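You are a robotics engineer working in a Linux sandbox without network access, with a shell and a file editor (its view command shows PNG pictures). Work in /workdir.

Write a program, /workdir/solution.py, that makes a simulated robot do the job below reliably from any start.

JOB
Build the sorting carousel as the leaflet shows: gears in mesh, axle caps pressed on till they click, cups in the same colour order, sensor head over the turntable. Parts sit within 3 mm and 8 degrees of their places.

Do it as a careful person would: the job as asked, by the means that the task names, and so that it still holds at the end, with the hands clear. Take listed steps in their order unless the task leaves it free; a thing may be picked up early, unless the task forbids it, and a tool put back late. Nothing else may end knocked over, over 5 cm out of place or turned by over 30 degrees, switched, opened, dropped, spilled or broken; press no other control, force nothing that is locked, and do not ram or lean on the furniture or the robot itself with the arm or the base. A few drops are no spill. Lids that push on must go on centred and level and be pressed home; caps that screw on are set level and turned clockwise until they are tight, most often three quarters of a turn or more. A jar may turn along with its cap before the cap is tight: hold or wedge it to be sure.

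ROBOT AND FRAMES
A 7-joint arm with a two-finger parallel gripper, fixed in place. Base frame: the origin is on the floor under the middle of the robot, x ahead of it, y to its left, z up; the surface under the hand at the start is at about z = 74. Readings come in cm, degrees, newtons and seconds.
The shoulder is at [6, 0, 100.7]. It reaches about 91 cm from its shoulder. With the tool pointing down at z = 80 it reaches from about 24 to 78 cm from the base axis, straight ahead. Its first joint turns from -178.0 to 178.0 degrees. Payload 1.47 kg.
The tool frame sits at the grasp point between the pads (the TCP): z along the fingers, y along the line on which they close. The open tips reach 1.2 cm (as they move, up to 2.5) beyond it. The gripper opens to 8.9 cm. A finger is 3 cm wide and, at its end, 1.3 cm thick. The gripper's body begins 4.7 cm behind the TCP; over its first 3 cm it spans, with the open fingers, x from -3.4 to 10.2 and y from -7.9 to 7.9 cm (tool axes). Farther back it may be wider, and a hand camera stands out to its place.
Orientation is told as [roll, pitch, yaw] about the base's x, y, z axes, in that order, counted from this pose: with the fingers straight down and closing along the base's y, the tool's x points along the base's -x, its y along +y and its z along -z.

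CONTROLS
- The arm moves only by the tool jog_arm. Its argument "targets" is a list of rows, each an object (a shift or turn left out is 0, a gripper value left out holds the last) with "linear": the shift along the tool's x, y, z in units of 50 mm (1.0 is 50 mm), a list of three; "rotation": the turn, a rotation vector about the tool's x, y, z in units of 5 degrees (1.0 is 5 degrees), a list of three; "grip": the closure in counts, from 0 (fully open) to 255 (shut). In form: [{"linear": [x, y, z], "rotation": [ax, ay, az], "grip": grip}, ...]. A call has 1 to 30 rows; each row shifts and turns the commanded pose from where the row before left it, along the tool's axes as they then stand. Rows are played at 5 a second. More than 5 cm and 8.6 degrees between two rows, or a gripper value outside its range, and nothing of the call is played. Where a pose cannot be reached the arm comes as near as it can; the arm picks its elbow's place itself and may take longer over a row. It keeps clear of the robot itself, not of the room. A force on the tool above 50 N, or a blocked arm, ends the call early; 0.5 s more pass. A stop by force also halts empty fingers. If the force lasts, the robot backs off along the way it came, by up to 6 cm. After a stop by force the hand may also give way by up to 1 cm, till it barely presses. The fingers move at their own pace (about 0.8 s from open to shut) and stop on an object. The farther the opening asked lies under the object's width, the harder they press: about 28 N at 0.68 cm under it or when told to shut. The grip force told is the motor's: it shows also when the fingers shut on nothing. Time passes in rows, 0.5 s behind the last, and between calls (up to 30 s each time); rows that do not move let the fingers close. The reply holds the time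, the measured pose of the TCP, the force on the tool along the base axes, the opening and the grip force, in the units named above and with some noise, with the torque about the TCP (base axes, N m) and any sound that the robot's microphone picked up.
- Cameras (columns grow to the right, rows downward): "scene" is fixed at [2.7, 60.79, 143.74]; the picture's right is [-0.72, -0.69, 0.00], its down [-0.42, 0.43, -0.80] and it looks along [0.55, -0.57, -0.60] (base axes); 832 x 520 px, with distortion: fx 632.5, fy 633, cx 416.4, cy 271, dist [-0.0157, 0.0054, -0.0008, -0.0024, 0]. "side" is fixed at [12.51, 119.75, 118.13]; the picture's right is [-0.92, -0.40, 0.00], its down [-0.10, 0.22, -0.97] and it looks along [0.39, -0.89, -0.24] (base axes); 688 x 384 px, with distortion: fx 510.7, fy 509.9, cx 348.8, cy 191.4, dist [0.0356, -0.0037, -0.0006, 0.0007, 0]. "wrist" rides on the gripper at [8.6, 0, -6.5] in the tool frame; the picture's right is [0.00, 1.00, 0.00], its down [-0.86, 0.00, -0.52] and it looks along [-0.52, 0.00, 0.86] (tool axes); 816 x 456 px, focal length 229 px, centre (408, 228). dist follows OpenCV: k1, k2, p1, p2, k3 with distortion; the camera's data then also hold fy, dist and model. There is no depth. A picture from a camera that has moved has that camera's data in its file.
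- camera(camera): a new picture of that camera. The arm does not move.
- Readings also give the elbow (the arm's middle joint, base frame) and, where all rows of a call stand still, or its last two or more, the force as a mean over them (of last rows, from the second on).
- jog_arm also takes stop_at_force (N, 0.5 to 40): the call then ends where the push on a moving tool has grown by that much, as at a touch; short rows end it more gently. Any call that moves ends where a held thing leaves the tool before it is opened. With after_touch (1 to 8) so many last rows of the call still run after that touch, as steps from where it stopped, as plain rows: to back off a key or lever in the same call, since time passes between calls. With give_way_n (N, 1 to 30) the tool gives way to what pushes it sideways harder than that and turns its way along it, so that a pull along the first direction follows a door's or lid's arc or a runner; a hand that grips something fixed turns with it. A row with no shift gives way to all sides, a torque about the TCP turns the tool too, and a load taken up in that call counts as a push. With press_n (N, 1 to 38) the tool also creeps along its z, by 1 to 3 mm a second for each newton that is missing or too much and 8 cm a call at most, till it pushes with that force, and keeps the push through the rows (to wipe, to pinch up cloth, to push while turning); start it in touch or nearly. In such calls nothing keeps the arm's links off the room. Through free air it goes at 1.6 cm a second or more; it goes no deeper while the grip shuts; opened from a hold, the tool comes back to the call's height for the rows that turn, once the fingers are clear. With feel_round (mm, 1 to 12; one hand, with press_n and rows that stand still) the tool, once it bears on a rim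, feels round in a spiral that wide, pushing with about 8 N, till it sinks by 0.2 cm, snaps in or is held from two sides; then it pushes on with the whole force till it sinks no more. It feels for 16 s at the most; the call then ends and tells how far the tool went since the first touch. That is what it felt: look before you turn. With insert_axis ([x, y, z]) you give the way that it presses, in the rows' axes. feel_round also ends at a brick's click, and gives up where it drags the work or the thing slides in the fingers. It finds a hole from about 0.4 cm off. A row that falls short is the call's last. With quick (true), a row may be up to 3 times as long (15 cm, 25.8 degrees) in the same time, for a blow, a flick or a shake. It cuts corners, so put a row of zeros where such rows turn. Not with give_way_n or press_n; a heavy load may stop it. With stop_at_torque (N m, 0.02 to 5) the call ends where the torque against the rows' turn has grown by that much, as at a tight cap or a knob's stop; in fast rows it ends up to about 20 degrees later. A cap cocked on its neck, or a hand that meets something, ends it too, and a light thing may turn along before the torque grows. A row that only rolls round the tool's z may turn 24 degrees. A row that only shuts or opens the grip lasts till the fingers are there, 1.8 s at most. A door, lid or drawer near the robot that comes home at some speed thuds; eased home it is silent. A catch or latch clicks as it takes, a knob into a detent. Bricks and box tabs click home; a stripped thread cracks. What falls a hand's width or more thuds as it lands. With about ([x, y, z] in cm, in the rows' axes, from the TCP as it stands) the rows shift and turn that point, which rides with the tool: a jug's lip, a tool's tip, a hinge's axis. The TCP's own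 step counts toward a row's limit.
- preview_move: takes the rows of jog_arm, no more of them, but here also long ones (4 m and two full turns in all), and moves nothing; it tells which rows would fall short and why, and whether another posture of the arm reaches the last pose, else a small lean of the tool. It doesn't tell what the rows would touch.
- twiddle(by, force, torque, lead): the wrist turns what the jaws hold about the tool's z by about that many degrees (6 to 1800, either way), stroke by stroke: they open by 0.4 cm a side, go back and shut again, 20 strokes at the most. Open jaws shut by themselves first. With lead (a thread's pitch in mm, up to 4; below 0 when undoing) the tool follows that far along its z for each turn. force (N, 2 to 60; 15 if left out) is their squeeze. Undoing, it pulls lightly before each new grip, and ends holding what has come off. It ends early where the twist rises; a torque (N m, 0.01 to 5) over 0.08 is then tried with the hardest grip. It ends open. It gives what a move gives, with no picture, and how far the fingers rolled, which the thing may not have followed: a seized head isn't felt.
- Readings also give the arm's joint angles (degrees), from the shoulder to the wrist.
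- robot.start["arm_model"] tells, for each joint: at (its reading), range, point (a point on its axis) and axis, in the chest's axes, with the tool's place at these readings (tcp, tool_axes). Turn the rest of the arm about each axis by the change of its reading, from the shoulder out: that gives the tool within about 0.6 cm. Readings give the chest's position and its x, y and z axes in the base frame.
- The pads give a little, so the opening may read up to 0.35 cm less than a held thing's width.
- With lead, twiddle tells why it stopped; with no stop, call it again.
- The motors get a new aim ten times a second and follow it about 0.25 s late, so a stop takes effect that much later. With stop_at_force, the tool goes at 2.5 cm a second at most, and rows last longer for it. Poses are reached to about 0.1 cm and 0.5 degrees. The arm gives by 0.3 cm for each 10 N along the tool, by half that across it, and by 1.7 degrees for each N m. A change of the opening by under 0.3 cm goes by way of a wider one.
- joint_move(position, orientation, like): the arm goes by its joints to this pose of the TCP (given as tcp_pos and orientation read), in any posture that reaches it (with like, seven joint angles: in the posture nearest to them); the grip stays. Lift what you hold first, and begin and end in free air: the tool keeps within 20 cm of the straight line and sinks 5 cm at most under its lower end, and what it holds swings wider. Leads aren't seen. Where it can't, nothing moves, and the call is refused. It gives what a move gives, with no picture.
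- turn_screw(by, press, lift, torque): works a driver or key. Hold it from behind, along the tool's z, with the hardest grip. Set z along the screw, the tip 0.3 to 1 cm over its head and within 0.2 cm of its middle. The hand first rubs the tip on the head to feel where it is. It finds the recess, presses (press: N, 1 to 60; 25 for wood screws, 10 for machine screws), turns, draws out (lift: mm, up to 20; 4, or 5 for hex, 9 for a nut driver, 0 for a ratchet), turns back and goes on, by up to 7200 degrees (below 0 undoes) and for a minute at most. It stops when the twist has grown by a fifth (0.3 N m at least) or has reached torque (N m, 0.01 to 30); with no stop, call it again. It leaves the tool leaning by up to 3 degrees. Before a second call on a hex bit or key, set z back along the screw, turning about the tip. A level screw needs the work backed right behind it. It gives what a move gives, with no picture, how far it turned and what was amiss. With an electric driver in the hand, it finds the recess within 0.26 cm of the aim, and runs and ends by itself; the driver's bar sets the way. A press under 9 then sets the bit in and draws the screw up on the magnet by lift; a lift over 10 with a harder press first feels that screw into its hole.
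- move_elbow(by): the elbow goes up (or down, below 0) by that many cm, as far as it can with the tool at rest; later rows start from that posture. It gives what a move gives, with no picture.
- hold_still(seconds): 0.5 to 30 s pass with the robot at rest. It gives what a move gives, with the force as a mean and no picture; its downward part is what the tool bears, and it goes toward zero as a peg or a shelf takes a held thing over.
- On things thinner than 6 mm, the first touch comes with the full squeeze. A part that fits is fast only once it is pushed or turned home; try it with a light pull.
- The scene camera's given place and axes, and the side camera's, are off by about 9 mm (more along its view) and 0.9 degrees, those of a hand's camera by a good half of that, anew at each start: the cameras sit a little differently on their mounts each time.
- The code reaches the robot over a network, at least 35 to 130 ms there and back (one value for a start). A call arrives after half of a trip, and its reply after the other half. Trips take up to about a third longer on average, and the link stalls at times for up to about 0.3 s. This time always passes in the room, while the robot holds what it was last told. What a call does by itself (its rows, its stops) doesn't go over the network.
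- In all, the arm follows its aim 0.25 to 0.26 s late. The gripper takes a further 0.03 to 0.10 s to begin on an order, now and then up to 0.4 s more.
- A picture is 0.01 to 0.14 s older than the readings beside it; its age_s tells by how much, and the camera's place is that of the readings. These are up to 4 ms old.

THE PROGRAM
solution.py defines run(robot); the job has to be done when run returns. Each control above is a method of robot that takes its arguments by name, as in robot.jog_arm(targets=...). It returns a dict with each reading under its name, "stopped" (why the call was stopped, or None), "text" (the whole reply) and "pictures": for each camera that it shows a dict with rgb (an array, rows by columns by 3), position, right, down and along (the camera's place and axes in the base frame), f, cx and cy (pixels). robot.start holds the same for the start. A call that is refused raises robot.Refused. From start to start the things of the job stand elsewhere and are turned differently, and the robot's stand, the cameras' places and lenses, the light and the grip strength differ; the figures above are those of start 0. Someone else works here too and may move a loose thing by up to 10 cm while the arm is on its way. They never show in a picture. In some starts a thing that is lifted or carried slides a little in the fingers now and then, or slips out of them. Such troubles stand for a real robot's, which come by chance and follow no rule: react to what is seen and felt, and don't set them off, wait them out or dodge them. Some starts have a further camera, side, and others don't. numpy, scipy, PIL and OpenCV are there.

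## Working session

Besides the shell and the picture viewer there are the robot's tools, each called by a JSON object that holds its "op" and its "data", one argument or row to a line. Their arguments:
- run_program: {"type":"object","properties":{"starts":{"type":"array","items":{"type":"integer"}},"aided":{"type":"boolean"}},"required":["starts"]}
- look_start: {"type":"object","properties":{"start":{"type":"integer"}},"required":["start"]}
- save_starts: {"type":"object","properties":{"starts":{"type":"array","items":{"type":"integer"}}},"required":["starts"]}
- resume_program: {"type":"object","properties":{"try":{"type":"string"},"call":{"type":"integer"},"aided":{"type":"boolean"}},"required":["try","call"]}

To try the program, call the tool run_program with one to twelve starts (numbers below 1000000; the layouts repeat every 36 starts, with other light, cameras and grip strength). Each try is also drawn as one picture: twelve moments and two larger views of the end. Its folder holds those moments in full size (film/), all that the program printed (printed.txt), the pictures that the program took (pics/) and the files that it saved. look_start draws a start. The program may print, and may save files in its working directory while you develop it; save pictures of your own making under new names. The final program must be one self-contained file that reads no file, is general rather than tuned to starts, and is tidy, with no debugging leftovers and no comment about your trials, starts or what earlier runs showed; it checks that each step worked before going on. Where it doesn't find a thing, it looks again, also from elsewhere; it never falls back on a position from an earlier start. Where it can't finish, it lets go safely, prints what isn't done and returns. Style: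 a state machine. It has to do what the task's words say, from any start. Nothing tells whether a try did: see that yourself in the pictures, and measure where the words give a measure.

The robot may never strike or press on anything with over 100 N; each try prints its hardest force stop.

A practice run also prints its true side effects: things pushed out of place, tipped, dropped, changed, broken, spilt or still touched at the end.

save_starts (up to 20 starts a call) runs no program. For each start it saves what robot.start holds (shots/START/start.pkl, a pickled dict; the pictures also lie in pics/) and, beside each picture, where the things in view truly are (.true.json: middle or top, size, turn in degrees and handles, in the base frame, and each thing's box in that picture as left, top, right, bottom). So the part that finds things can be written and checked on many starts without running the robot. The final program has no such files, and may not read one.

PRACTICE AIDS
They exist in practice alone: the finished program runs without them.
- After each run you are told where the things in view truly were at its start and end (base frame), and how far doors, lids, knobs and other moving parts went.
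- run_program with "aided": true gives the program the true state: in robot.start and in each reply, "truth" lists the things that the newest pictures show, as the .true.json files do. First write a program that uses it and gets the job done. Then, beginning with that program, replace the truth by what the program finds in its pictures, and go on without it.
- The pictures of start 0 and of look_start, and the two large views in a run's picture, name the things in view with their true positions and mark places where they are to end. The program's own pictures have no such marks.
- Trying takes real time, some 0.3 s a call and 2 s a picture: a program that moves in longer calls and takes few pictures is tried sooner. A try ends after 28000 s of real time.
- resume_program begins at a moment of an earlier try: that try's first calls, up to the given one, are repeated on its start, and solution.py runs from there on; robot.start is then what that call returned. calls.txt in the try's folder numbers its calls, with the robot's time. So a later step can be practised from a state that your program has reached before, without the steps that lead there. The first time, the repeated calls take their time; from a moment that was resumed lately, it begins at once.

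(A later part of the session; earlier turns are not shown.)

```bash
cd /workdir && wc -l src/*.py && cat src/70_job.py
```

```text
  207 src/10_head.py
  127 src/20_kit.py
  166 src/30_vision.py
  364 src/35_find.py
  228 src/40_arm.py
  182 src/50_world.py
  244 src/60_plan.py
  500 src/70_job.py
 2018 total


# ---------------------------------------------------------------- the job, as a state machine

SURVEY = ((0, -24, 20), (-28, -22, 20), (-28, -2, 30), (0, -4, 30), (30, -2, 30), (30, -22, 20))
TROUBLES_PER_STEP = 16


class Builder:
    """Each state is a method that does one thing, checks it and returns the next state.

    find_plate > calibrate > survey, then for each step of the leaflet
    next_step > inspect > choose > approach > pick > carry > insert > (snap, align) > release > check,
    and at last finish. Trouble leads to recover > (put_down) > search > scan > examine, and from there back to
    inspect, or by rescue > pick > put_down > search if the part has fallen over. Too much trouble leads to give_up.
    A cap that pops loose leads to refasten.
    """

    def __init__(self, robot):
        self.arm = Arm(robot)
        self.guess = self.world = None
        self.step = self.part = self.grasp = self.seat = None
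        self.drop, self.troubles, self.looks, self.vain_presses, self.aside = 0.0, 0, 0, 0, False
        self.failed, self.lookouts, self.suspects, self.examined, self.reviewed = [], [], [], [], []

    # ------------------------------------------------------------ getting about

    def holding(self):
        return bool(self.grasp) and self.arm.grip == SHUT and abs(self.arm.opening + 0.1 - self.grasp.width) < 0.5

    def expect_holding(self):
        if not self.holding():
            raise Trouble('the part has left the fingers')

    def lowest(self, tool):
        """The height of the lowest point of the hand and of what it holds."""
        points = hand_corners(min(self.arm.opening, 2.0))
        if self.holding():
            points = np.vstack([points, self.grasp.tool.inverse()(self.step.kind.shape.corners)])
        return tool(points)[:, 2].min()

    def aloft(self, tool):
        """This tool pose, raised if need be to pass over everything."""
        return tool.raised(max(0, self.world.ceiling - self.lowest(tool)))

    def regain_posture(self):
        """Takes a contorted arm high over the table's near edge, and unwinds it there."""
        arm, home = self.arm, self.world.plate((0, self.world.near_edge + 8, 30))
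        arm.play(glide(arm.aim, Pose(arm.aim.R, np.r_[arm.aim.t[:2], home[2]]), 3))
        arm.play(glide(arm.aim, reaching(home, 0, 0), 3))
        with contextlib.suppress(arm.robot.Refused):
            arm.unwind(home)

    def travel(self, goal):
        """Goes up, across and down. If it lacks room on the way, the hand turns nearer to the plate, or else creeps."""
        arm = self.arm
        if arm.contorted and not self.holding():
            self.regain_posture()
        start, end = self.aloft(arm.aim), self.aloft(goal)
        walls = self.world.surroundings()

        def room(poses):
            return min(clearance(pose, WIDEST / 2, walls) for pose in poses)

        across = glide(start, end)
        if room(across) < min(2.5, room([start, end]) - 0.3):
            middle = self.world.plate((0, -5, 0))
            vias = [pointing(np.r_[middle[:2], pose.t[2]], pose.R[:, 2], twist_of(pose)) for pose in (start, end)]
            across = max(across, glide(start, vias[0]) + glide(*vias) + glide(vias[1], end), key=room)
        up = glide(arm.aim, start) if start.t[2] > arm.aim.t[2] + 0.05 else []
        down = glide(end, goal) if end.t[2] > goal.t[2] + 0.05 else []
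        way = up + [self.aloft(pose) for pose in across] + down
        tight = (room(way) < min(0.5, room(way[:1]) - 0.3)
                 or down and clearance(goal, arm.asked_opening, self.world.obstacles()) < 0.3)
        arm.follow(way, **({'stop_at_force': 10} if tight else {}))

    def let_go(self):
        """Opens the fingers a little, rises straight up and opens them wide."""
        arm = self.arm
        if self.grasp and arm.grip == SHUT:
            arm.set_opening(self.grasp.width + RELEASE_ROOM)
        arm.move(self.aloft(arm.aim), 2.5)
        arm.set_opening(WIDEST)

    def lookout(self, place, twist=0, back=5):
        """A tool pose low over a place, which leans or rises as far as the reach and the room make it.

        The farther it stands back, the more squarely the camera looks down.
        """
        planner, options = Planner(self.world), []
        for lean, rise in itertools.product((0, 15, 30, 45), (0, 6, 14)):
            tool = back_off(reaching(place, lean, twist), max(7, self.world.ceiling - place[2]) + rise)
            tool = self.aloft(tool.moved(-back * tool.R[:, 0]))
            options.append((planner.cost(tool, WIDEST) + lean / 20 + rise / 4, tool))
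        return min(options, key=first)[1]

    def three_sides(self, place):
        """Three lookouts over a place, as far apart as a clear view allows."""
        tools = [self.lookout(place, twist + self.variation / 2, 0) for twist in np.linspace(-110, 110, 9)]
        clear = [tool for tool in tools if not self.world.hides(place, (tool @ self.arm.mount).t)]
        tools = clear if len(clear) >= 3 else tools
        return tools[0], tools[len(tools) // 2], tools[-1]

    def look_from(self, tool):
        self.arm.ask_opening(WIDEST)
        self.travel(tool)
        return self.arm.look()

    @property
    def variation(self):
        """A twist of the hand that makes each new try look from another side."""
        return 35 * ((self.troubles + 1) % 3 - 1)

    def kinds_left(self):
        return list({step.kind: None for step in STEPS if step.name not in self.world.built})

    def cap_is_loose(self):
        return self.arm.caps_on < len(self.world.caps)

    def candidates(self):
        return [part for part in self.world.loose if part.kind is self.step.kind]

    # ------------------------------------------------------------ getting to know the place

    def find_plate(self):
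        """Looks for the plate in the first picture, and failing that from other places."""
        arm = self.arm
        self.guess = None if self.troubles else find_plate(arm.view_of(arm.robot.start['pictures']['wrist']))
        arm.unwind(arm.pose.t)
        for direction in (0, 35, -35, 70, -70):
            if not self.guess:
                arm.move(viewpoint(SHOULDER + 45 * toward(direction + 7 * self.troubles), 35, height=30))
                self.guess = find_plate(arm.look())
        if not self.guess:
            raise Trouble('the plate is not to be found')
        return self.calibrate

    def calibrate(self):
        """Measures the plate, and how the camera sits on the hand, from five sides."""
        arm, views = self.arm, []
        place = self.guess.t - (3 + self.troubles) * toward(heading(self.guess.t - SHOULDER))
        for lean, twist, height in ((30, 0, 17), (0, 130, 15), (10, 60, 19), (10, -60, 19), (0, -130, 15)):
            arm.move(viewpoint(place, lean, twist, height))
            views.append(arm.look())
        fit, mount = calibrate(views, self.guess)
        if fit.match < 0.6:
            raise Trouble('the pictures of the plate do not agree')
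        arm.mount = mount
        self.world = World(fit.pose, table_colour_around(views, fit.pose))
        for view in views:
            self.world.note(view, (), np.inf)
        return self.survey

    def survey(self):
        """Looks over the whole table."""
        for x, y, lean in SURVEY:
            self.arm.move(viewpoint(self.world.plate((x, y, 0)), lean))
            self.world.note(self.arm.look(), self.kinds_left(), np.inf)
        return self.next_step

    # ------------------------------------------------------------ one part

    def next_step(self):
        if self.cap_is_loose() and self.vain_presses < 2:
            return self.refasten
        self.step = next((step for step in STEPS if step.name not in self.world.built), None)
        self.part, self.grasp, self.troubles, self.failed = None, None, 0, []
        return self.inspect if self.step else self.finish

    def inspect(self):
        """Measures the turn of the parts that the next one has to engage."""
        world, unseen = self.world, list(self.step.mates)
        for twist in (0, 70, -70):
            view = unseen and self.look_from(self.lookout(world.built[unseen[0]].middle, twist))
            for name in tuple(unseen):
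                mate = world.built[name]
                fit = fit_turn(view, mate, world.assembly(but=mate))
                if fit.match > 0.4:
                    world.turn_built(name, wrap(fit.pose.yaw - mate.pose.yaw, mate.kind.period))
                    unseen.remove(name)
        if unseen:
            raise Trouble(f'the {unseen[0]} is not to be seen in its place')
        return self.choose

    def choose(self):
        """Chooses a part that was seen clearly. Those next to the plate go first, while there is room."""
        if not self.candidates():
            return self.search
        self.part = max(self.candidates(),
                        key=lambda part: min(part.sureness, 0.75) - self.world.off_plate(part.middle) / 200)
        self.looks, self.aside = 0, False
        return self.approach

    def plan_pick(self):
        """Chooses the grasp, with a view to the part's seat or to setting the part aside. Gives the tool's pose.

        A part is set aside first if it has fallen over, or if no one grasp both takes it and seats it.
        """
        planner, kind = Planner(self.world, self.part), self.step.kind
        plans = [] if self.aside else [planner.fetching(self.step, self.part, self.arm.aim, self.failed)]
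        if self.aside or plans[0][0] > Planner.HOPELESS:
            plans.append(planner.picking(self.part, [*grasps(kind), *waist_grasps(kind)],
                                         lambda grasp: setting(kind, grasp)[0] + Planner.HOPELESS * (not self.aside),
                                         self.arm.aim, self.failed))
            self.aside = min(plans, key=first) is plans[-1]
        cost, self.part.pose, self.grasp = min(plans, key=first)
        if cost > 7 * Planner.HOPELESS:
            raise Trouble('the part is out of reach')
        return self.part.pose @ self.grasp.tool

    def over(self, tool):
        """The pose from which to look at a part, and to go down to it."""
        return back_off(tool, max(4, TABLE + 5.2 - tool(hand_corners(2.0))[:, 2].min()))

    def approach(self):
        """Goes over the part and measures it closely."""
        arm, world = self.arm, self.world
        arm.tidy_elbow()
        tool = self.plan_pick()
        arm.ask_opening(self.grasp.width + PICK_ROOM)
        self.travel(self.over(tool))
        view = arm.look()
        masks = world.note(view, self.kinds_left())
        part = min(self.candidates(), default=None, key=lambda part: length(part.middle - self.part.middle))
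        if not part or length(part.middle - self.part.middle) > 3:
            return self.choose
        fit = fit_resting(view, part.kind, part.pose, world.assembly())
        self.part, part.pose, part.sureness = part, fit.pose, judge(view, masks, part.kind, fit)
        if part.sureness < 0.42:
            world.loose.remove(part)
            self.failed.append(tool)
            raise Trouble('the part is not clear to see')
        over, self.looks = self.over(self.plan_pick()), self.looks + 1
        elsewhere = length(over.t - arm.aim.t) > 1.5 or length(turn_between(over.R, arm.aim.R)) > 25
        if elsewhere and self.looks < 3:
            return self.approach
        if elsewhere:
            self.travel(over)
        return self.pick

    def pick(self):
        """Goes down gently, shuts the fingers and checks the width of what they hold."""
        arm, part = self.arm, self.part
        tool = part.pose @ self.grasp.tool
        self.failed.append(tool)
        arm.ask_opening(self.grasp.width + PICK_ROOM)
        arm.move(above(tool, 3.9), 1.5)
        if not arm.creep(tool, 8, 0.5):
            raise Trouble('the fingers met something')
        arm.settle(tool, 0.1)
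        arm.set_opening(0)
        if abs(arm.opening + 0.15 - self.grasp.width) > 0.35:
            raise Trouble('nothing of the right width is between the fingers')
        self.failed.pop()
        self.grasp.tool = part.pose.inverse() @ tool.moved((arm.pose.t - tool.t) @ tool.R * (1, 0, 1) @ tool.R.T)
        self.world.take(part)
        self.looks = 0
        return self.put_down if self.aside else self.carry

    def carry(self):
        """Takes the part over its seat, and looks whether it has slid in the fingers.

        The mast, seen nearly end on, is left to be felt into its socket.
        """
        arm, step, grasp = self.arm, self.step, self.grasp
        cost, self.seat, self.drop = Planner(self.world).placing(step, step.seats(self.world), grasp)
        if self.looks and cost > Planner.HOPELESS:
            raise Trouble('the part has slid too far in the fingers')
        self.travel(self.aloft(self.seat @ grasp.tool))
        self.expect_holding()
        if step.kind.name == 'mast':
            return self.insert
        view = arm.look()
        still, slid = fit_held(view, step.kind, grasp.tool.inverse(), arm.opening)
        before, now = view.tool @ grasp.tool.inverse(), slid.pose
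        shift = now(step.kind.shape.middle) - before(step.kind.shape.middle)
        across, swing = length(np.cross(shift, unit(now.t - view.camera.t))), length(turn_between(before.R, now.R))
        if slid.match < max(still.match + 0.12, 0.45) or across < 0.15 and swing < 4 or self.looks == 3:
            return self.insert
        grasp.tool = now.inverse() @ view.tool
        self.looks += 1
        return self.carry

    def gap(self):
        """How far the held part is above its seat."""
        return (self.arm.pose @ self.grasp.tool.inverse()).t[2] - self.seat.t[2]

    def insert(self):
        """Lowers the part gently onto its seat, and feels for the way where it catches."""
        arm, step = self.arm, self.step
        tool = self.seat @ self.grasp.tool
        home = self.drop + (0.35 if step.kind.name == 'cap' else 0.2)
        arm.move(tool.raised(step.entry + 0.45), 1.5)
        arm.settle(tool.raised(step.entry + 0.45))
        for force in (7, 11):
            if self.gap() > home and self.holding():
                arm.creep(arm.aim.raised(self.drop - 0.2 - self.gap()), force)
        for _ in range(3):
            if self.gap() > home + 0.2 and self.holding():
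                arm.feel_in()
        self.expect_holding()
        if self.gap() > home + 0.2 or length((arm.pose.t - tool.t)[:2]) > 0.6 and 'turntable' not in step.mates:
            raise Trouble('the part does not go home')
        if step.kind.name == 'cap':
            return self.snap
        return self.align if 'turntable' in (step.name, *step.mates) else self.release

    def snap(self):
        """Presses a cap on, a little harder each time, till it is heard to snap."""
        arm = self.arm
        for _ in range(12):
            if 'snap' not in arm.heard and arm.force[2] < 28 and self.gap() > -0.4 and self.holding():
                arm.play([arm.aim.raised(-0.1 * k) for k in (1, 2, 2)])
        snapped = 'snap' in arm.heard
        arm.ease()
        if not snapped:
            raise Trouble('the cap did not snap on')
        return self.release

    def align(self):
        """Turns the turntable, by its hub or by the cup just set in, to stand as in the leaflet."""
        arm, world = self.arm, self.world
        axle = world.built['large gear'].pose.t

        def off_square(pose):
            yaw = pose.yaw if self.step.name == 'turntable' else heading(pose.t - axle) - 45
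            return wrap(world.plate.yaw - yaw, 90)

        angle = off_square(arm.pose @ self.grasp.tool.inverse())
        if abs(angle) > 2.5:
            arm.ease()
            arm.play([arm.aim.turned((0, 0, part), axle) for part in np.linspace(0, angle, 12)], stop_at_torque=0.5)
        angle = off_square(self.seat) - off_square(arm.pose @ self.grasp.tool.inverse())
        self.seat = self.seat.turned((0, 0, angle), axle)
        if 'turntable' in world.built:
            world.turn_built('turntable', angle)
        return self.release

    def release(self):
        self.world.built[self.step.name] = Part(self.step.kind, self.seat)
        self.let_go()
        return self.check

    def check(self):
        """Looks, if need be from several sides, whether the part sits on its seat."""
        step, world = self.step, self.world
        placed = world.built[step.name]
        for twist in (None, 0, 70, -70):
            view = self.arm.look() if twist is None else self.look_from(self.lookout(placed.middle, twist))
            seated, *raised = [fit_seated(view, step, self.seat, height, world.assembly(but=placed))
                               for height in (0, 0.5, 1.0)]
            high = max(raised, key=lambda fit: fit.match)
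            if high.match > max(seated.match + 0.25, 0.6) and high.pose.t[2] > self.seat.t[2] + 0.4:
                break
            if seated.match > 0.45 or step.kind.name == 'cap':
                placed.pose = self.seat @ standing(0, 0, 0, seated.numbers[5])
                return self.next_step
        del world.built[step.name]
        raise Trouble('the part is not to be seen on its seat')

    def finish(self):
        """Takes the hand well clear and looks once more at the cups and the sensor head, which no cap holds."""
        world = self.world
        view = self.look_from(viewpoint(world.plate((0, -12, 0)), 25, height=20))
        for step in (step for step in STEPS if step.name.endswith(('cup', 'head'))):
            placed = world.built[step.name]
            fit = fit_seated(view, step, placed.pose, 0, world.assembly(but=placed))
            if fit.match < 0.4 and step.name not in self.reviewed:
                self.reviewed.append(step.name)
                self.step, self.seat = step, placed.pose
                return self.check
        print('Not done: a cap is loose.' if self.cap_is_loose() else 'The carousel is built.')

    # ------------------------------------------------------------ when something goes wrong

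    def advance(self, state):
        """Runs one state and returns the next."""
        try:
            return state()
        except (Trouble, self.arm.robot.Refused) as trouble:
            print(f'{self.step.name if self.step else "getting ready"}: {trouble}')
            self.troubles += 1
            return self.recover if self.troubles < TROUBLES_PER_STEP else self.give_up

    def recover(self):
        """Frees the hand, and goes on from what is known."""
        if not self.world:
            return self.find_plate
        if self.holding():
            if self.arm.contorted:
                self.regain_posture()
            return self.put_down
        self.let_go()
        if not self.step:
            return self.finish if self.world.built else self.survey
        if self.step.name in self.world.built:
            return self.check
        return self.inspect if not self.part and self.candidates() else self.search

    def put_down(self):
        """Sets the part on a free spot, to take it anew."""
        tool = Planner(self.world).parking(self.step, self.grasp)
        self.travel(self.aloft(tool))
        self.expect_holding()
        self.arm.move(tool.raised(3), 2.5)
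        self.arm.creep(tool.raised(-0.05), 4, 0.5)
        self.let_go()
        self.troubles += 1
        return self.search if self.troubles < TROUBLES_PER_STEP else self.give_up

    def search(self):
        """Lists where to look for the part: below the hand, where it last lay, and all over, each time differently."""
        world, twist = self.world, self.variation
        places = [self.arm.pose.t]
        if self.part:
            world.take(self.part)
            places.append(self.part.middle)
        self.lookouts = [self.lookout(np.r_[place[:2], TABLE], twist) for place in places]
        shift = 6 * toward(140 * self.troubles + 180)
        self.lookouts += [viewpoint(world.plate((x, y, 0) + shift), lean, twist, 15) for x, y, lean in SURVEY]
        self.grasp, self.suspects, self.examined = None, [], []
        return self.scan

    def scan(self):
        """Goes on looking till something is likely to be the part. What is less likely is examined at the end."""
        self.suspects = [(score, place) for score, place in self.suspects
                         if all(length(place - old) > 2 for old in self.examined) and len(self.examined) < 6]
        if any(score > 0.7 or not self.lookouts for score, _ in self.suspects):
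            return self.examine
        if self.lookouts:
            self.suspects += self.world.suspects(self.look_from(self.lookouts.pop(0)), self.step.kind)
            return self.scan
        if self.candidates():
            return self.inspect
        raise Trouble('the part is not to be found')

    def examine(self):
        """Measures from three sides whether the part is at a suspected place, and how it lies there.

        It is rescued if it has fallen over or onto something, or if it could not be taken where it lies.
        """
        world, kind, (_, place) = self.world, self.step.kind, max(self.suspects, key=first)
        self.examined.append(place)
        part = world.measure([self.look_from(tool) for tool in self.three_sides(place)], kind, place)
        if part.sureness < 0.4:
            return self.scan
        seat = min(self.step.seats(world), key=lambda seat: length(turn_between(seat.R, part.pose.R)))
        if length(seat.t - part.pose.t) < 0.3 and length(turn_between(seat.R, part.pose.R)) < 20 and kind.name != 'cap':
            world.built[self.step.name] = Part(kind, seat)
            return self.next_step
        settled = kind.settled(part.pose)
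        fallen = kind.askew(part.pose.R) > 10 or part.middle[2] > settled(kind.shape.middle)[2] + 0.25
        self.part, self.aside = part, fallen or any(length((tool.t - part.middle)[:2]) < 2 for tool in self.failed)
        if self.aside:
            return self.rescue
        part.pose = settled
        world.loose.append(part)
        return self.inspect

    def rescue(self):
        """Goes over a part just measured, to take it to a free spot."""
        tool = self.plan_pick()
        self.arm.ask_opening(self.grasp.width + PICK_ROOM)
        self.travel(above(tool, 5))
        return self.pick

    def refasten(self):
        """Presses with shut fingers on each cap that they can get at, till the loose one snaps on or is missed."""
        arm, world, self.grasp = self.arm, self.world, None
        for name in reversed(world.caps):
            planner, top = Planner(world, world.built[name]), world.built[name].pose((0, 0, CAP.corners[:, 2].max()))
            tools = [reaching(top, 0, twist).raised(tip_reach(0)) for twist in sorted(range(-120, 121, 15), key=abs)]
            tool = min(tools, key=lambda tool: planner.cost(tool, 0))
            if self.cap_is_loose() and planner.cost(tool, 0) < Planner.HOPELESS:
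                arm.ask_opening(0)
                self.travel(tool.raised(1.5))
                arm.settle(tool.raised(1.5))
                arm.creep(tool.raised(-1.2), 14, 0.15)
                if arm.pose.t[2] < tool.t[2] - 0.35:
                    del world.built[name]
                self.let_go()
        self.vain_presses += self.cap_is_loose()
        return self.next_step

    def give_up(self):
        """Sets down what is held, takes the hand clear and tells what is not done."""
        for action in (self.put_down,) * self.holding() + (self.let_go,) * bool(self.world):
            try:
                action()
            except (Trouble, self.arm.robot.Refused) as trouble:
                print(f'while giving up: {trouble}')
        built = self.world.built if self.world else ()
        print('Not done:', ', '.join(step.name for step in STEPS if step.name not in built) or 'the last look')


def run(robot):
    builder = Builder(robot)
    state = builder.find_plate
    while state:
        state = builder.advance(state)
```

```bash
cd /workdir && cat src/40_arm.py src/50_world.py
```

```text
# ---------------------------------------------------------------- the arm

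SHOULDER = np.array([6.0, 0.0, 100.7])
UPPER_ARM, FOREARM, WRIST_OFFSET, WRIST_RADIUS, HAND_LENGTH = 29.8, 35.1, 7.6, 5.5, 24.7
FINGERS_DOWN = np.diag([-1.0, 1.0, -1.0])
WIDEST, SHUT = 8.85, 255
OPENINGS, CLOSURES = (0, 0.81, 1.88, 3.69, 5.4, 7.21, WIDEST), (SHUT, 230, 200, 150, 100, 50, 0)
GIVE = np.array([0.015, 0.015, 0.03])


class Trouble(Exception):
    """A step did not go as it should."""


def pointing(position, axis, twist):
    """A tool pose; at twist 0 the camera is on the side away from the robot."""
    outward = heading(position - SHOULDER)
    swing = np.cross(-UP, axis)
    lean = turn(unit(swing) * np.degrees(np.arctan2(length(swing), -axis[2])))
    return Pose(lean @ leaning(outward, 0) @ turn((0, 0, twist)), position)


def leaning(side, lean):
    """A tool attitude with the camera toward a side; as the fingers lean that way, the camera rises."""
    return np.c_[toward(side), toward(side - 90), -UP] @ turn((0, lean, 0))


def reaching(position, lean, twist):
    """A tool pose that leans away from the robot."""
    return pointing(position, leaning(heading(position - SHOULDER), lean)[:, 2], twist)


def viewpoint(place, lean, twist=0, height=19):
    """A tool pose over a place, or as near to it as is easy to reach, that leans away from the robot."""
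    outward = toward(heading(place - SHOULDER))
    distance = np.clip((place - SHOULDER) @ outward, 32, 68)
    return reaching(SHOULDER * (1, 1, 0) + distance * outward + (TABLE + height) * UP, lean, twist)


def twist_of(tool):
    return heading(pointing(tool.t, tool.R[:, 2], 0).R.T @ tool.R[:, 0])


def glide(start, end, step=4.0):
    """Tool poses, one for each row, that ease from start to end without winding up the wrist."""
    before, after = twist_of(start), twist_of(end)
    turning = (abs(after - before - heading(end.t - SHOULDER) + heading(start.t - SHOULDER))
               + 65 * length(end.R[:, 2] - start.R[:, 2]))
    need = max(length(end.t - start.t) / step, turning / 7)
    while True:
        k = np.arange(int(need + 2.6))
        shares = np.minimum(np.minimum(k + 1, len(k) - k) / 2.5, 1).cumsum()
        poses = [pointing(start.t + f * (end.t - start.t), unit(start.R[:, 2] + f * (end.R[:, 2] - start.R[:, 2])),
                          before + f * (after - before)) for f in shares / shares[-1]]
        if all(length(turn_between(a.R, b.R)) < 8.3 for a, b in zip([start] + poses, poses)):
            return poses
        need += 2


def back_off(tool, rise):
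    """The tool drawn back along its own axis till it is that much higher."""
    return tool.moved(tool.R[:, 2] * rise / tool.R[2, 2])


def above(tool, rise):
    """The tool raised by so much in the plane between its fingers."""
    way = UP - tool.R[2, 1] * tool.R[:, 1]
    return tool.moved(way * rise / way[2])


def penalty(value, easy, limit):
    """0 up to easy, 1 at the limit, and prohibitive beyond it."""
    share = max(0.0, (value - easy) / (limit - easy))
    return share ** 2 if share <= 1 else 10 * share


def strain(tool):
    """A cost for nearness to the ends of the arm's reach and of its wrist joints."""
    axis = tool.R[:, 2]
    wrist = flange = tool.t - HAND_LENGTH * axis
    for _ in range(3):
        span, ahead = length(wrist - SHOULDER), unit(wrist - SHOULDER)
        along = (UPPER_ARM ** 2 - FOREARM ** 2 + span ** 2) / (2 * span)
        elbow = SHOULDER + along * ahead + np.sqrt(max(UPPER_ARM ** 2 - along ** 2, 0)) * unit(UP - ahead[2] * ahead)
        forearm = unit(wrist - elbow)
        outward = unit(forearm - (forearm @ axis) * axis)
        wrist = flange - WRIST_OFFSET * outward
    span, bend = length(wrist - SHOULDER), np.degrees(np.arccos(forearm @ axis))
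    roll = max(abs(heading(outward @ tool.R)), abs(twist_of(tool)))
    return penalty(span, 61.5, 64.2) + penalty(-span, -24, -16) + 2 * penalty(-bend, -25, 0) + penalty(roll, 110, 155)


def hand_boxes(opening):
    """Low and high corners of boxes round finger, link, palm, camera and wrist (the half with y > 0)."""
    tip, y = tip_reach(opening), opening / 2
    boxes = np.array([(-1.5, y, tip - 5, 1.5, y + 1.3, tip), (-1.9, y, tip - 7, 1.9, y + 3.6, tip - 3.3),
                      (-3.5, -5.5, -15, 3.5, 5.5, -4.7), (0, -4.6, -12, 10.3, 4.6, -4.7), (-5, -5, -30, 5, 5, -15)])
    return boxes[:, :3], boxes[:, 3:]


def hand_corners(opening):
    return np.vstack([box((a[0], b[0]), (-b[1], b[1]), (a[2], b[2])) for a, b in zip(*hand_boxes(opening))])


def clearance(tool, opening, points):
    """The distance from the hand to the nearest of the points; below 0 if one is inside it."""
    if not len(points):
        return np.inf
    own = tool.R.T @ (points - tool.t).T
    own[1] = abs(own[1])
    low, high = hand_boxes(opening)
    outside = np.maximum(low[..., None] - own, own - high[..., None])
    return (np.sqrt((np.maximum(outside, 0) ** 2).sum(1)) + np.minimum(outside.max(1), 0)).min()


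def room_for(tool, opening, points):
    """The clearance of the hand and of the wrist's joint, on whichever side that stands; exact up to 1 cm."""
    own = tool.inverse()(points)
    radius = length(own[:, :2])
    joint = np.hypot(radius - WRIST_OFFSET, own[:, 2] + HAND_LENGTH).min() - WRIST_RADIUS
    return min(joint, clearance(tool, opening, points[(radius < 12.5) & (own[:, 2] < 3.5)]))


class Arm:
    """The robot's controls in terms of poses.

    aim is the commanded pose, pose the measured one; caps_on counts the caps heard to snap on and not to pop loose.
    """

    def __init__(self, robot):
        self.robot, self.mount, self.asked_opening, self.caps_on = robot, GIVEN_MOUNT, WIDEST, 0
        self.read(robot.start)
        self.aim = self.pose
        self.camera_offset = self.pose.t - self.tool_in(robot.start['pictures']['wrist']).t

    def read(self, reply):
        attitude = Rotation.from_euler('xyz', reply['orientation'], degrees=True).as_matrix()
        self.pose = Pose(attitude @ FINGERS_DOWN, reply['tcp_pos'])
        self.opening, self.force = reply['opening'], np.array(reply['contact_force'])
        self.stopped, self.joints = reply['stopped'], reply['joint angles']
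        self.heard = ' '.join(line for line in reply['text'].splitlines() if line.startswith('heard'))
        self.caps_on += self.heard.count('snap') - self.heard.count('pop')

    @staticmethod
    def tool_in(picture):
        axes = Rotation.from_matrix(np.c_[picture['right'], picture['down'], picture['along']])
        return Pose(axes.as_matrix(), picture['position']) @ GIVEN_MOUNT.inverse()

    def view_of(self, picture):
        return View(picture, self.tool_in(picture).moved(self.camera_offset), self.opening, self.mount)

    def look(self):
        return self.view_of(self.robot.camera(camera='wrist')['pictures']['wrist'])

    def play(self, poses, **options):
        """Plays one row for each pose. Tells whether all of them were played."""
        for done in range(0, len(poses), 30):
            rows, way = [], length(poses[-1].t - self.aim.t)
            for pose in poses[done:done + 30]:
                rows.append({'linear': ((pose.t - self.aim.t) @ self.aim.R / 5).round(5).tolist(),
                             'rotation': (turn_between(self.aim.R, pose.R) @ self.aim.R / 5).round(5).tolist(),
                             'grip': self.grip})
                self.aim = pose
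            self.read(self.robot.jog_arm(targets=rows, **options))
            unloaded = self.pose.moved(-self.pose.R @ (GIVE * (self.force @ self.pose.R)))
            miss, slant = unloaded.t - self.aim.t, turn_between(self.aim.R, self.pose.R)
            if self.stopped or length(miss) > 0.9 or length(slant) > 2.5 or 'press_n' in options:
                self.aim = unloaded
                return False
            if length(self.force) < 3 and way > 0.01:
                self.aim = self.aim.turned(0.3 * slant, self.aim.t).moved(0.55 * miss)
        return True

    def follow(self, poses, **options):
        """Goes through free air and comes to rest."""
        if not self.play(poses + poses[-1:], **options):
            if self.stopped or length(self.aim.t - poses[-1].t) > 4 or not self.play(glide(self.aim, poses[-1], 1.5)):
                raise Trouble(f'the arm did not get there ({self.stopped})')

    def move(self, goal, step=4.0):
        self.follow(glide(self.aim, goal, step))

    def settle(self, goal, within=0.08):
        """Corrects a small miss."""
        for _ in range(4):
            if length(self.pose.t - goal.t) > within and length(self.force) < 3:
                self.play(glide(self.aim, goal, 0.2))

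    def creep(self, goal, force, step=0.3):
        """Goes slowly, and only till something pushes back. Tells whether it got there."""
        return self.play(glide(self.aim, goal, step), stop_at_force=force)

    def feel_in(self):
        """Pushes straight down with a steady force, and feels round for a hole."""
        self.play([self.aim] * 3, press_n=12, feel_round=4, insert_axis=(-self.aim.R[2]).round(4).tolist())

    def ease(self):
        """Takes the load off the tool."""
        self.play(glide(self.aim, self.pose, 0.3))

    @property
    def grip(self):
        return int(np.interp(self.asked_opening, OPENINGS, CLOSURES))

    def ask_opening(self, opening):
        """The fingers go to this opening during the next move."""
        self.asked_opening = min(opening, WIDEST)

    def set_opening(self, opening):
        self.ask_opening(opening)
        self.play([self.aim])

    @property
    def contorted(self):
        return abs(self.joints[2]) > 110 or abs(self.joints[4]) > 135

    def unwind(self, position):
        """Brings the arm to its plain posture, elbow up and camera outward, with the tool at a position."""
        outward = heading(position - SHOULDER)
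        self.read(self.robot.joint_move(position=position.tolist(), orientation=[0, 0, wrap(outward + 180)],
                                        like=[outward, 0, 0, 100, 0, 80, 0]))
        self.aim = self.pose

    def tidy_elbow(self):
        if abs(self.joints[2]) > 45:
            self.read(self.robot.move_elbow(by=8))


# ---------------------------------------------------------------- what is where

def columns(tops, spacing=1.5):
    """Points that stand for upright things, given points on their tops."""
    return np.vstack([tops[tops[:, 2] - drop > TABLE] - drop * UP for drop in np.arange(0, 30, spacing)])


def bulk(shape, pose):
    """Points on the outside of a thing."""
    tops = [pose(rim.points) for rim in shape.rims]
    for solid in shape.solids:
        corners = pose(solid.corners)
        outline = level(cv2.convexHull(corners[:, :2].astype(np.float32))[:, 0], corners[:, 2].max())
        middle = outline.mean(0)
        for share in np.arange(1, 0, -1 / length(outline - middle).max()):
            tops.append(along_loop(middle + share * (outline - middle), 0.25 if share == 1 else 1.0)[0])
    tops = np.vstack(tops)
    return columns(tops[np.unique((tops / 0.3).round(), axis=0, return_index=True)[1]])


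class World:
    """The plate, the parts on and around it, and a map of the bare table."""

    XS, YS = np.arange(-70, 70.0), np.arange(-45, 45.0)

    def __init__(self, plate, table_colour):
        self.plate, self.table_colour = plate, table_colour
        self.loose, self.built = [], {}
        self.cells = plate(level(np.array(list(itertools.product(self.XS, self.YS))), 0))
        self.bare = self.off_plate(self.cells) < 1.5
        self.seen = self.bare.copy()

    def off_plate(self, points):
        return (abs(self.plate.inverse()(points)[..., :2]) - np.divide(PLATE_SIZE, 2)).max(-1)

    @property
    def near_edge(self):
        """Where the table ends toward the robot, as y in the plate's frame."""
        return self.YS[np.argmax(self.bare.reshape(len(self.XS), -1).sum(0) > 30)]

    def assembly(self, but=None):
        return [(PLATE, self.plate)] + [(part.kind.shape, part.pose) for part in self.built.values() if part is not but]

    @property
    def caps(self):
        return [name for name in self.built if name.startswith('cap')]

    def off_square(self, name):
        """The least turn that would set a part square to the plate."""
        return wrap(self.plate.yaw - self.built[name].pose.yaw, 90)

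    def turn_built(self, name, angle):
        """Takes note that a part has turned on its axle, and with the turntable its cups."""
        axle = self.built[name].pose.t
        for other, part in self.built.items():
            if other == name or name == 'turntable' and other.endswith('cup'):
                part.pose = part.pose.turned((0, 0, angle), axle)

    def note(self, view, kinds, reach=25):
        """Takes from a picture where loose parts of these kinds lie, and where, within reach, the table is bare."""
        masks, near = colour_masks(view, self.table_colour), length(self.cells - view.camera.t) < reach
        self.seen |= near & view.shows(self.cells)
        self.bare |= near & view.mask_at(masks['table'], view.project(self.cells)[None])[0]
        self.loose = [part for part in self.loose if not self.is_gone(part, view, masks)]
        on_table = self.plate.inverse()(view.on_plane(view.pixels, TABLE))[..., 1] > self.near_edge
        known = view.fill([self.plate(SLAB)] + [part.corners for part in self.built.values()])
        beside = cv2.dilate(known, np.ones((3, 3))) == 0
        masks['ground'] = masks['table'] | ~on_table | ~beside
        for kind, zone in itertools.product(kinds, (beside, beside & on_table)):
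            for part in find_parts(view, masks, zone, kind, lambda place: self.is_news(kind, place, view)):
                self.add(part)
        return masks

    def unexplained(self, view, kind):
        """A map of a kind's colour: 1 where nothing known accounts for it, -1 where it is absent, else 0."""
        alike = [part.corners for part in (*self.loose, *self.built.values()) if part.kind.colour == kind.colour]
        new = cv2.dilate(view.fill(alike), np.ones((5, 5))) == 0
        for height in (0, 2):
            cells = self.plate.inverse()(view.on_plane(view.pixels, TABLE + height))[..., :2] - (self.XS[0], self.YS[0])
            new &= view.mask_at(self.bare.reshape(len(self.XS), -1), cells[..., ::-1])
        masks = colour_masks(view, self.table_colour, self.plate_in(view))
        return np.float32(np.where(mask_of(kind, masks), new, -1.0 * view.open_view))

    def plate_in(self, view):
        """The pixels at which nothing known covers the plate."""
        covered = view.fill(part.corners for part in self.built.values())
        return (view.fill([self.plate(SLAB)]) > covered) & view.open_view

    def measure(self, views, kind, place):
        """The part that lies near a place. For a dark one the plate is brightened, so that its edges show there."""
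        patches = [self.unexplained(view, kind) for view in views]
        for view in views if kind.colour == 'dark' else ():
            plate = self.plate_in(view)
            if plate.any():
                view.smooth[plate] += 25 * blueness(view, plate)[plate, None]
        return fit_fallen(views, patches, kind, place, self.assembly())

    def hides(self, place, eye):
        """Whether the assembly hides a place from the eye."""
        return any(shape.hides(pose.inverse()([place]), pose.inverse()(eye), 0.3)[0] for shape, pose in self.assembly())

    def suspects(self, view, kind):
        """A score and a place for each thing in a picture that may be a part of this kind that isn't known."""
        known = [part.middle for part in self.loose if part.kind is kind]
        self.note(view, [kind])
        for part in tuple(self.loose):
            if part.kind is kind and all(length(part.middle - old) > 1 for old in known):
                self.take(part)
        patches, found = self.unexplained(view, kind), []
        for pixel in spots_in(view, patches, kind.shape):
            places = [view.on_plane(pixel, TABLE + height) for height in (1.5, 4.5, 7.5)]
            score, pose = max((place_by_patches([view], [patches], kind.shape, attitudes(kind)[-1], place, 1)[0]
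                               for place in places if place is places[0] or self.off_plate(place) < 2), key=first)
            found.append((score, pose(kind.shape.middle)))
        return [(score, place) for score, place in found if score > 0.53 and self.in_work_area(place)]

    @staticmethod
    def is_gone(part, view, masks):
        """Whether bare table shows in a part's place. In a flat view it takes more, as shiny sides mirror the table."""
        inside = (view.silhouette(part.kind.shape, part.pose) > 0) & view.open_view
        enough = np.interp(unit(view.camera.t - part.middle)[2], (0.6, 0.85), (0.93, 0.6))
        return view.shows(part.middle[None])[0] and inside.sum() > 40 and masks['table'][inside].mean() > enough

    def in_work_area(self, place):
        x, y, _ = self.plate.inverse()(place)
        return abs(x) < 55 and self.near_edge - 0.5 < y < 28

    def is_news(self, kind, place, view):
        distance = length(place - view.camera.t)
        known = any(length((part.middle - place)[:2]) < 0.8 and part.sureness > 0.7 and part.distance < 1.4 * distance
                    or part.covers(place) and part.sureness > 0.7 and part.kind is not kind for part in self.loose)
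        return self.in_work_area(place) and distance < 50 and self.off_plate(place) > 0 and not known

    def add(self, part):
        """Remembers a part, unless something surer is known to be in its place."""
        rivals = [old for old in self.loose if old.covers(part.middle) or part.covers(old.middle)]
        if all(part.sureness + 0.15 * (old.kind is part.kind) > old.sureness for old in rivals):
            self.loose = [old for old in self.loose if old not in rivals] + [part]

    def under(self, part):
        """The cells of the map that a part or its shadow covers."""
        return cKDTree(bulk(part.kind.shape, part.pose)[:, :2]).query(self.cells[:, :2], distance_upper_bound=2)[0] < 2

    def take(self, part):
        self.loose = [other for other in self.loose if other is not part]
        self.bare |= self.under(part)

    def free_spots(self):
        """Places on the table within easy reach, and how far each is from anything else or from the table's edge."""
        taken = cKDTree(np.vstack([self.cells[~self.bare], self.obstacles()])[:, :2])
        spots = self.cells.reshape(len(self.XS), -1, 3)[::3, ::3].reshape(-1, 3)
        spots = spots[abs(length((spots - SHOULDER)[:, :2]) - 53) < 13]
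        return spots, taken.query(spots[:, :2])[0]

    def obstacles(self, but=None):
        """Points on the plate and on the parts."""
        things = self.assembly(but) + [(part.kind.shape, part.pose) for part in self.loose if part is not but]
        return np.vstack([bulk(shape, pose) for shape, pose in things])

    def surroundings(self):
        """Points on the unknown things that border the bare table.

        They count as tall, except behind the plate, where the leaflet leans back, and except
        for small islands. The table's near edge has only air beyond it.
        """
        free = np.any([self.bare] + [self.under(part) for part in self.loose], axis=0)
        taken = (~free & self.seen).reshape(len(self.XS), -1) & (self.YS > self.near_edge + 2)
        taken = cv2.morphologyEx(taken.view(np.uint8), cv2.MORPH_OPEN, np.ones((2, 2)))
        depth = cv2.distanceTransform(taken, cv2.DIST_L2, 3)
        _, patch, stats, _ = cv2.connectedComponentsWithStats(taken)
        behind = (self.YS > PLATE_SIZE[1] / 2 + 2) & (abs(self.XS) < 25)[:, None]
        heights = np.where(behind, np.minimum(1.8 * depth + 1, 25), 25 * (depth < 2.5)) * taken
        heights = np.minimum(heights, np.where(stats[patch, cv2.CC_STAT_AREA] < 60, 3.5, 25))
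        heights[::2, ::2] = heights[1::2, 1::2] = 0
        return columns((self.cells + heights.reshape(-1, 1) * UP)[heights.ravel() > 0], 3.0)

    @property
    def ceiling(self):
        """A height above everything on the plate."""
        return max(pose(shape.corners)[:, 2].max() for shape, pose in self.assembly()) + 1.3
```

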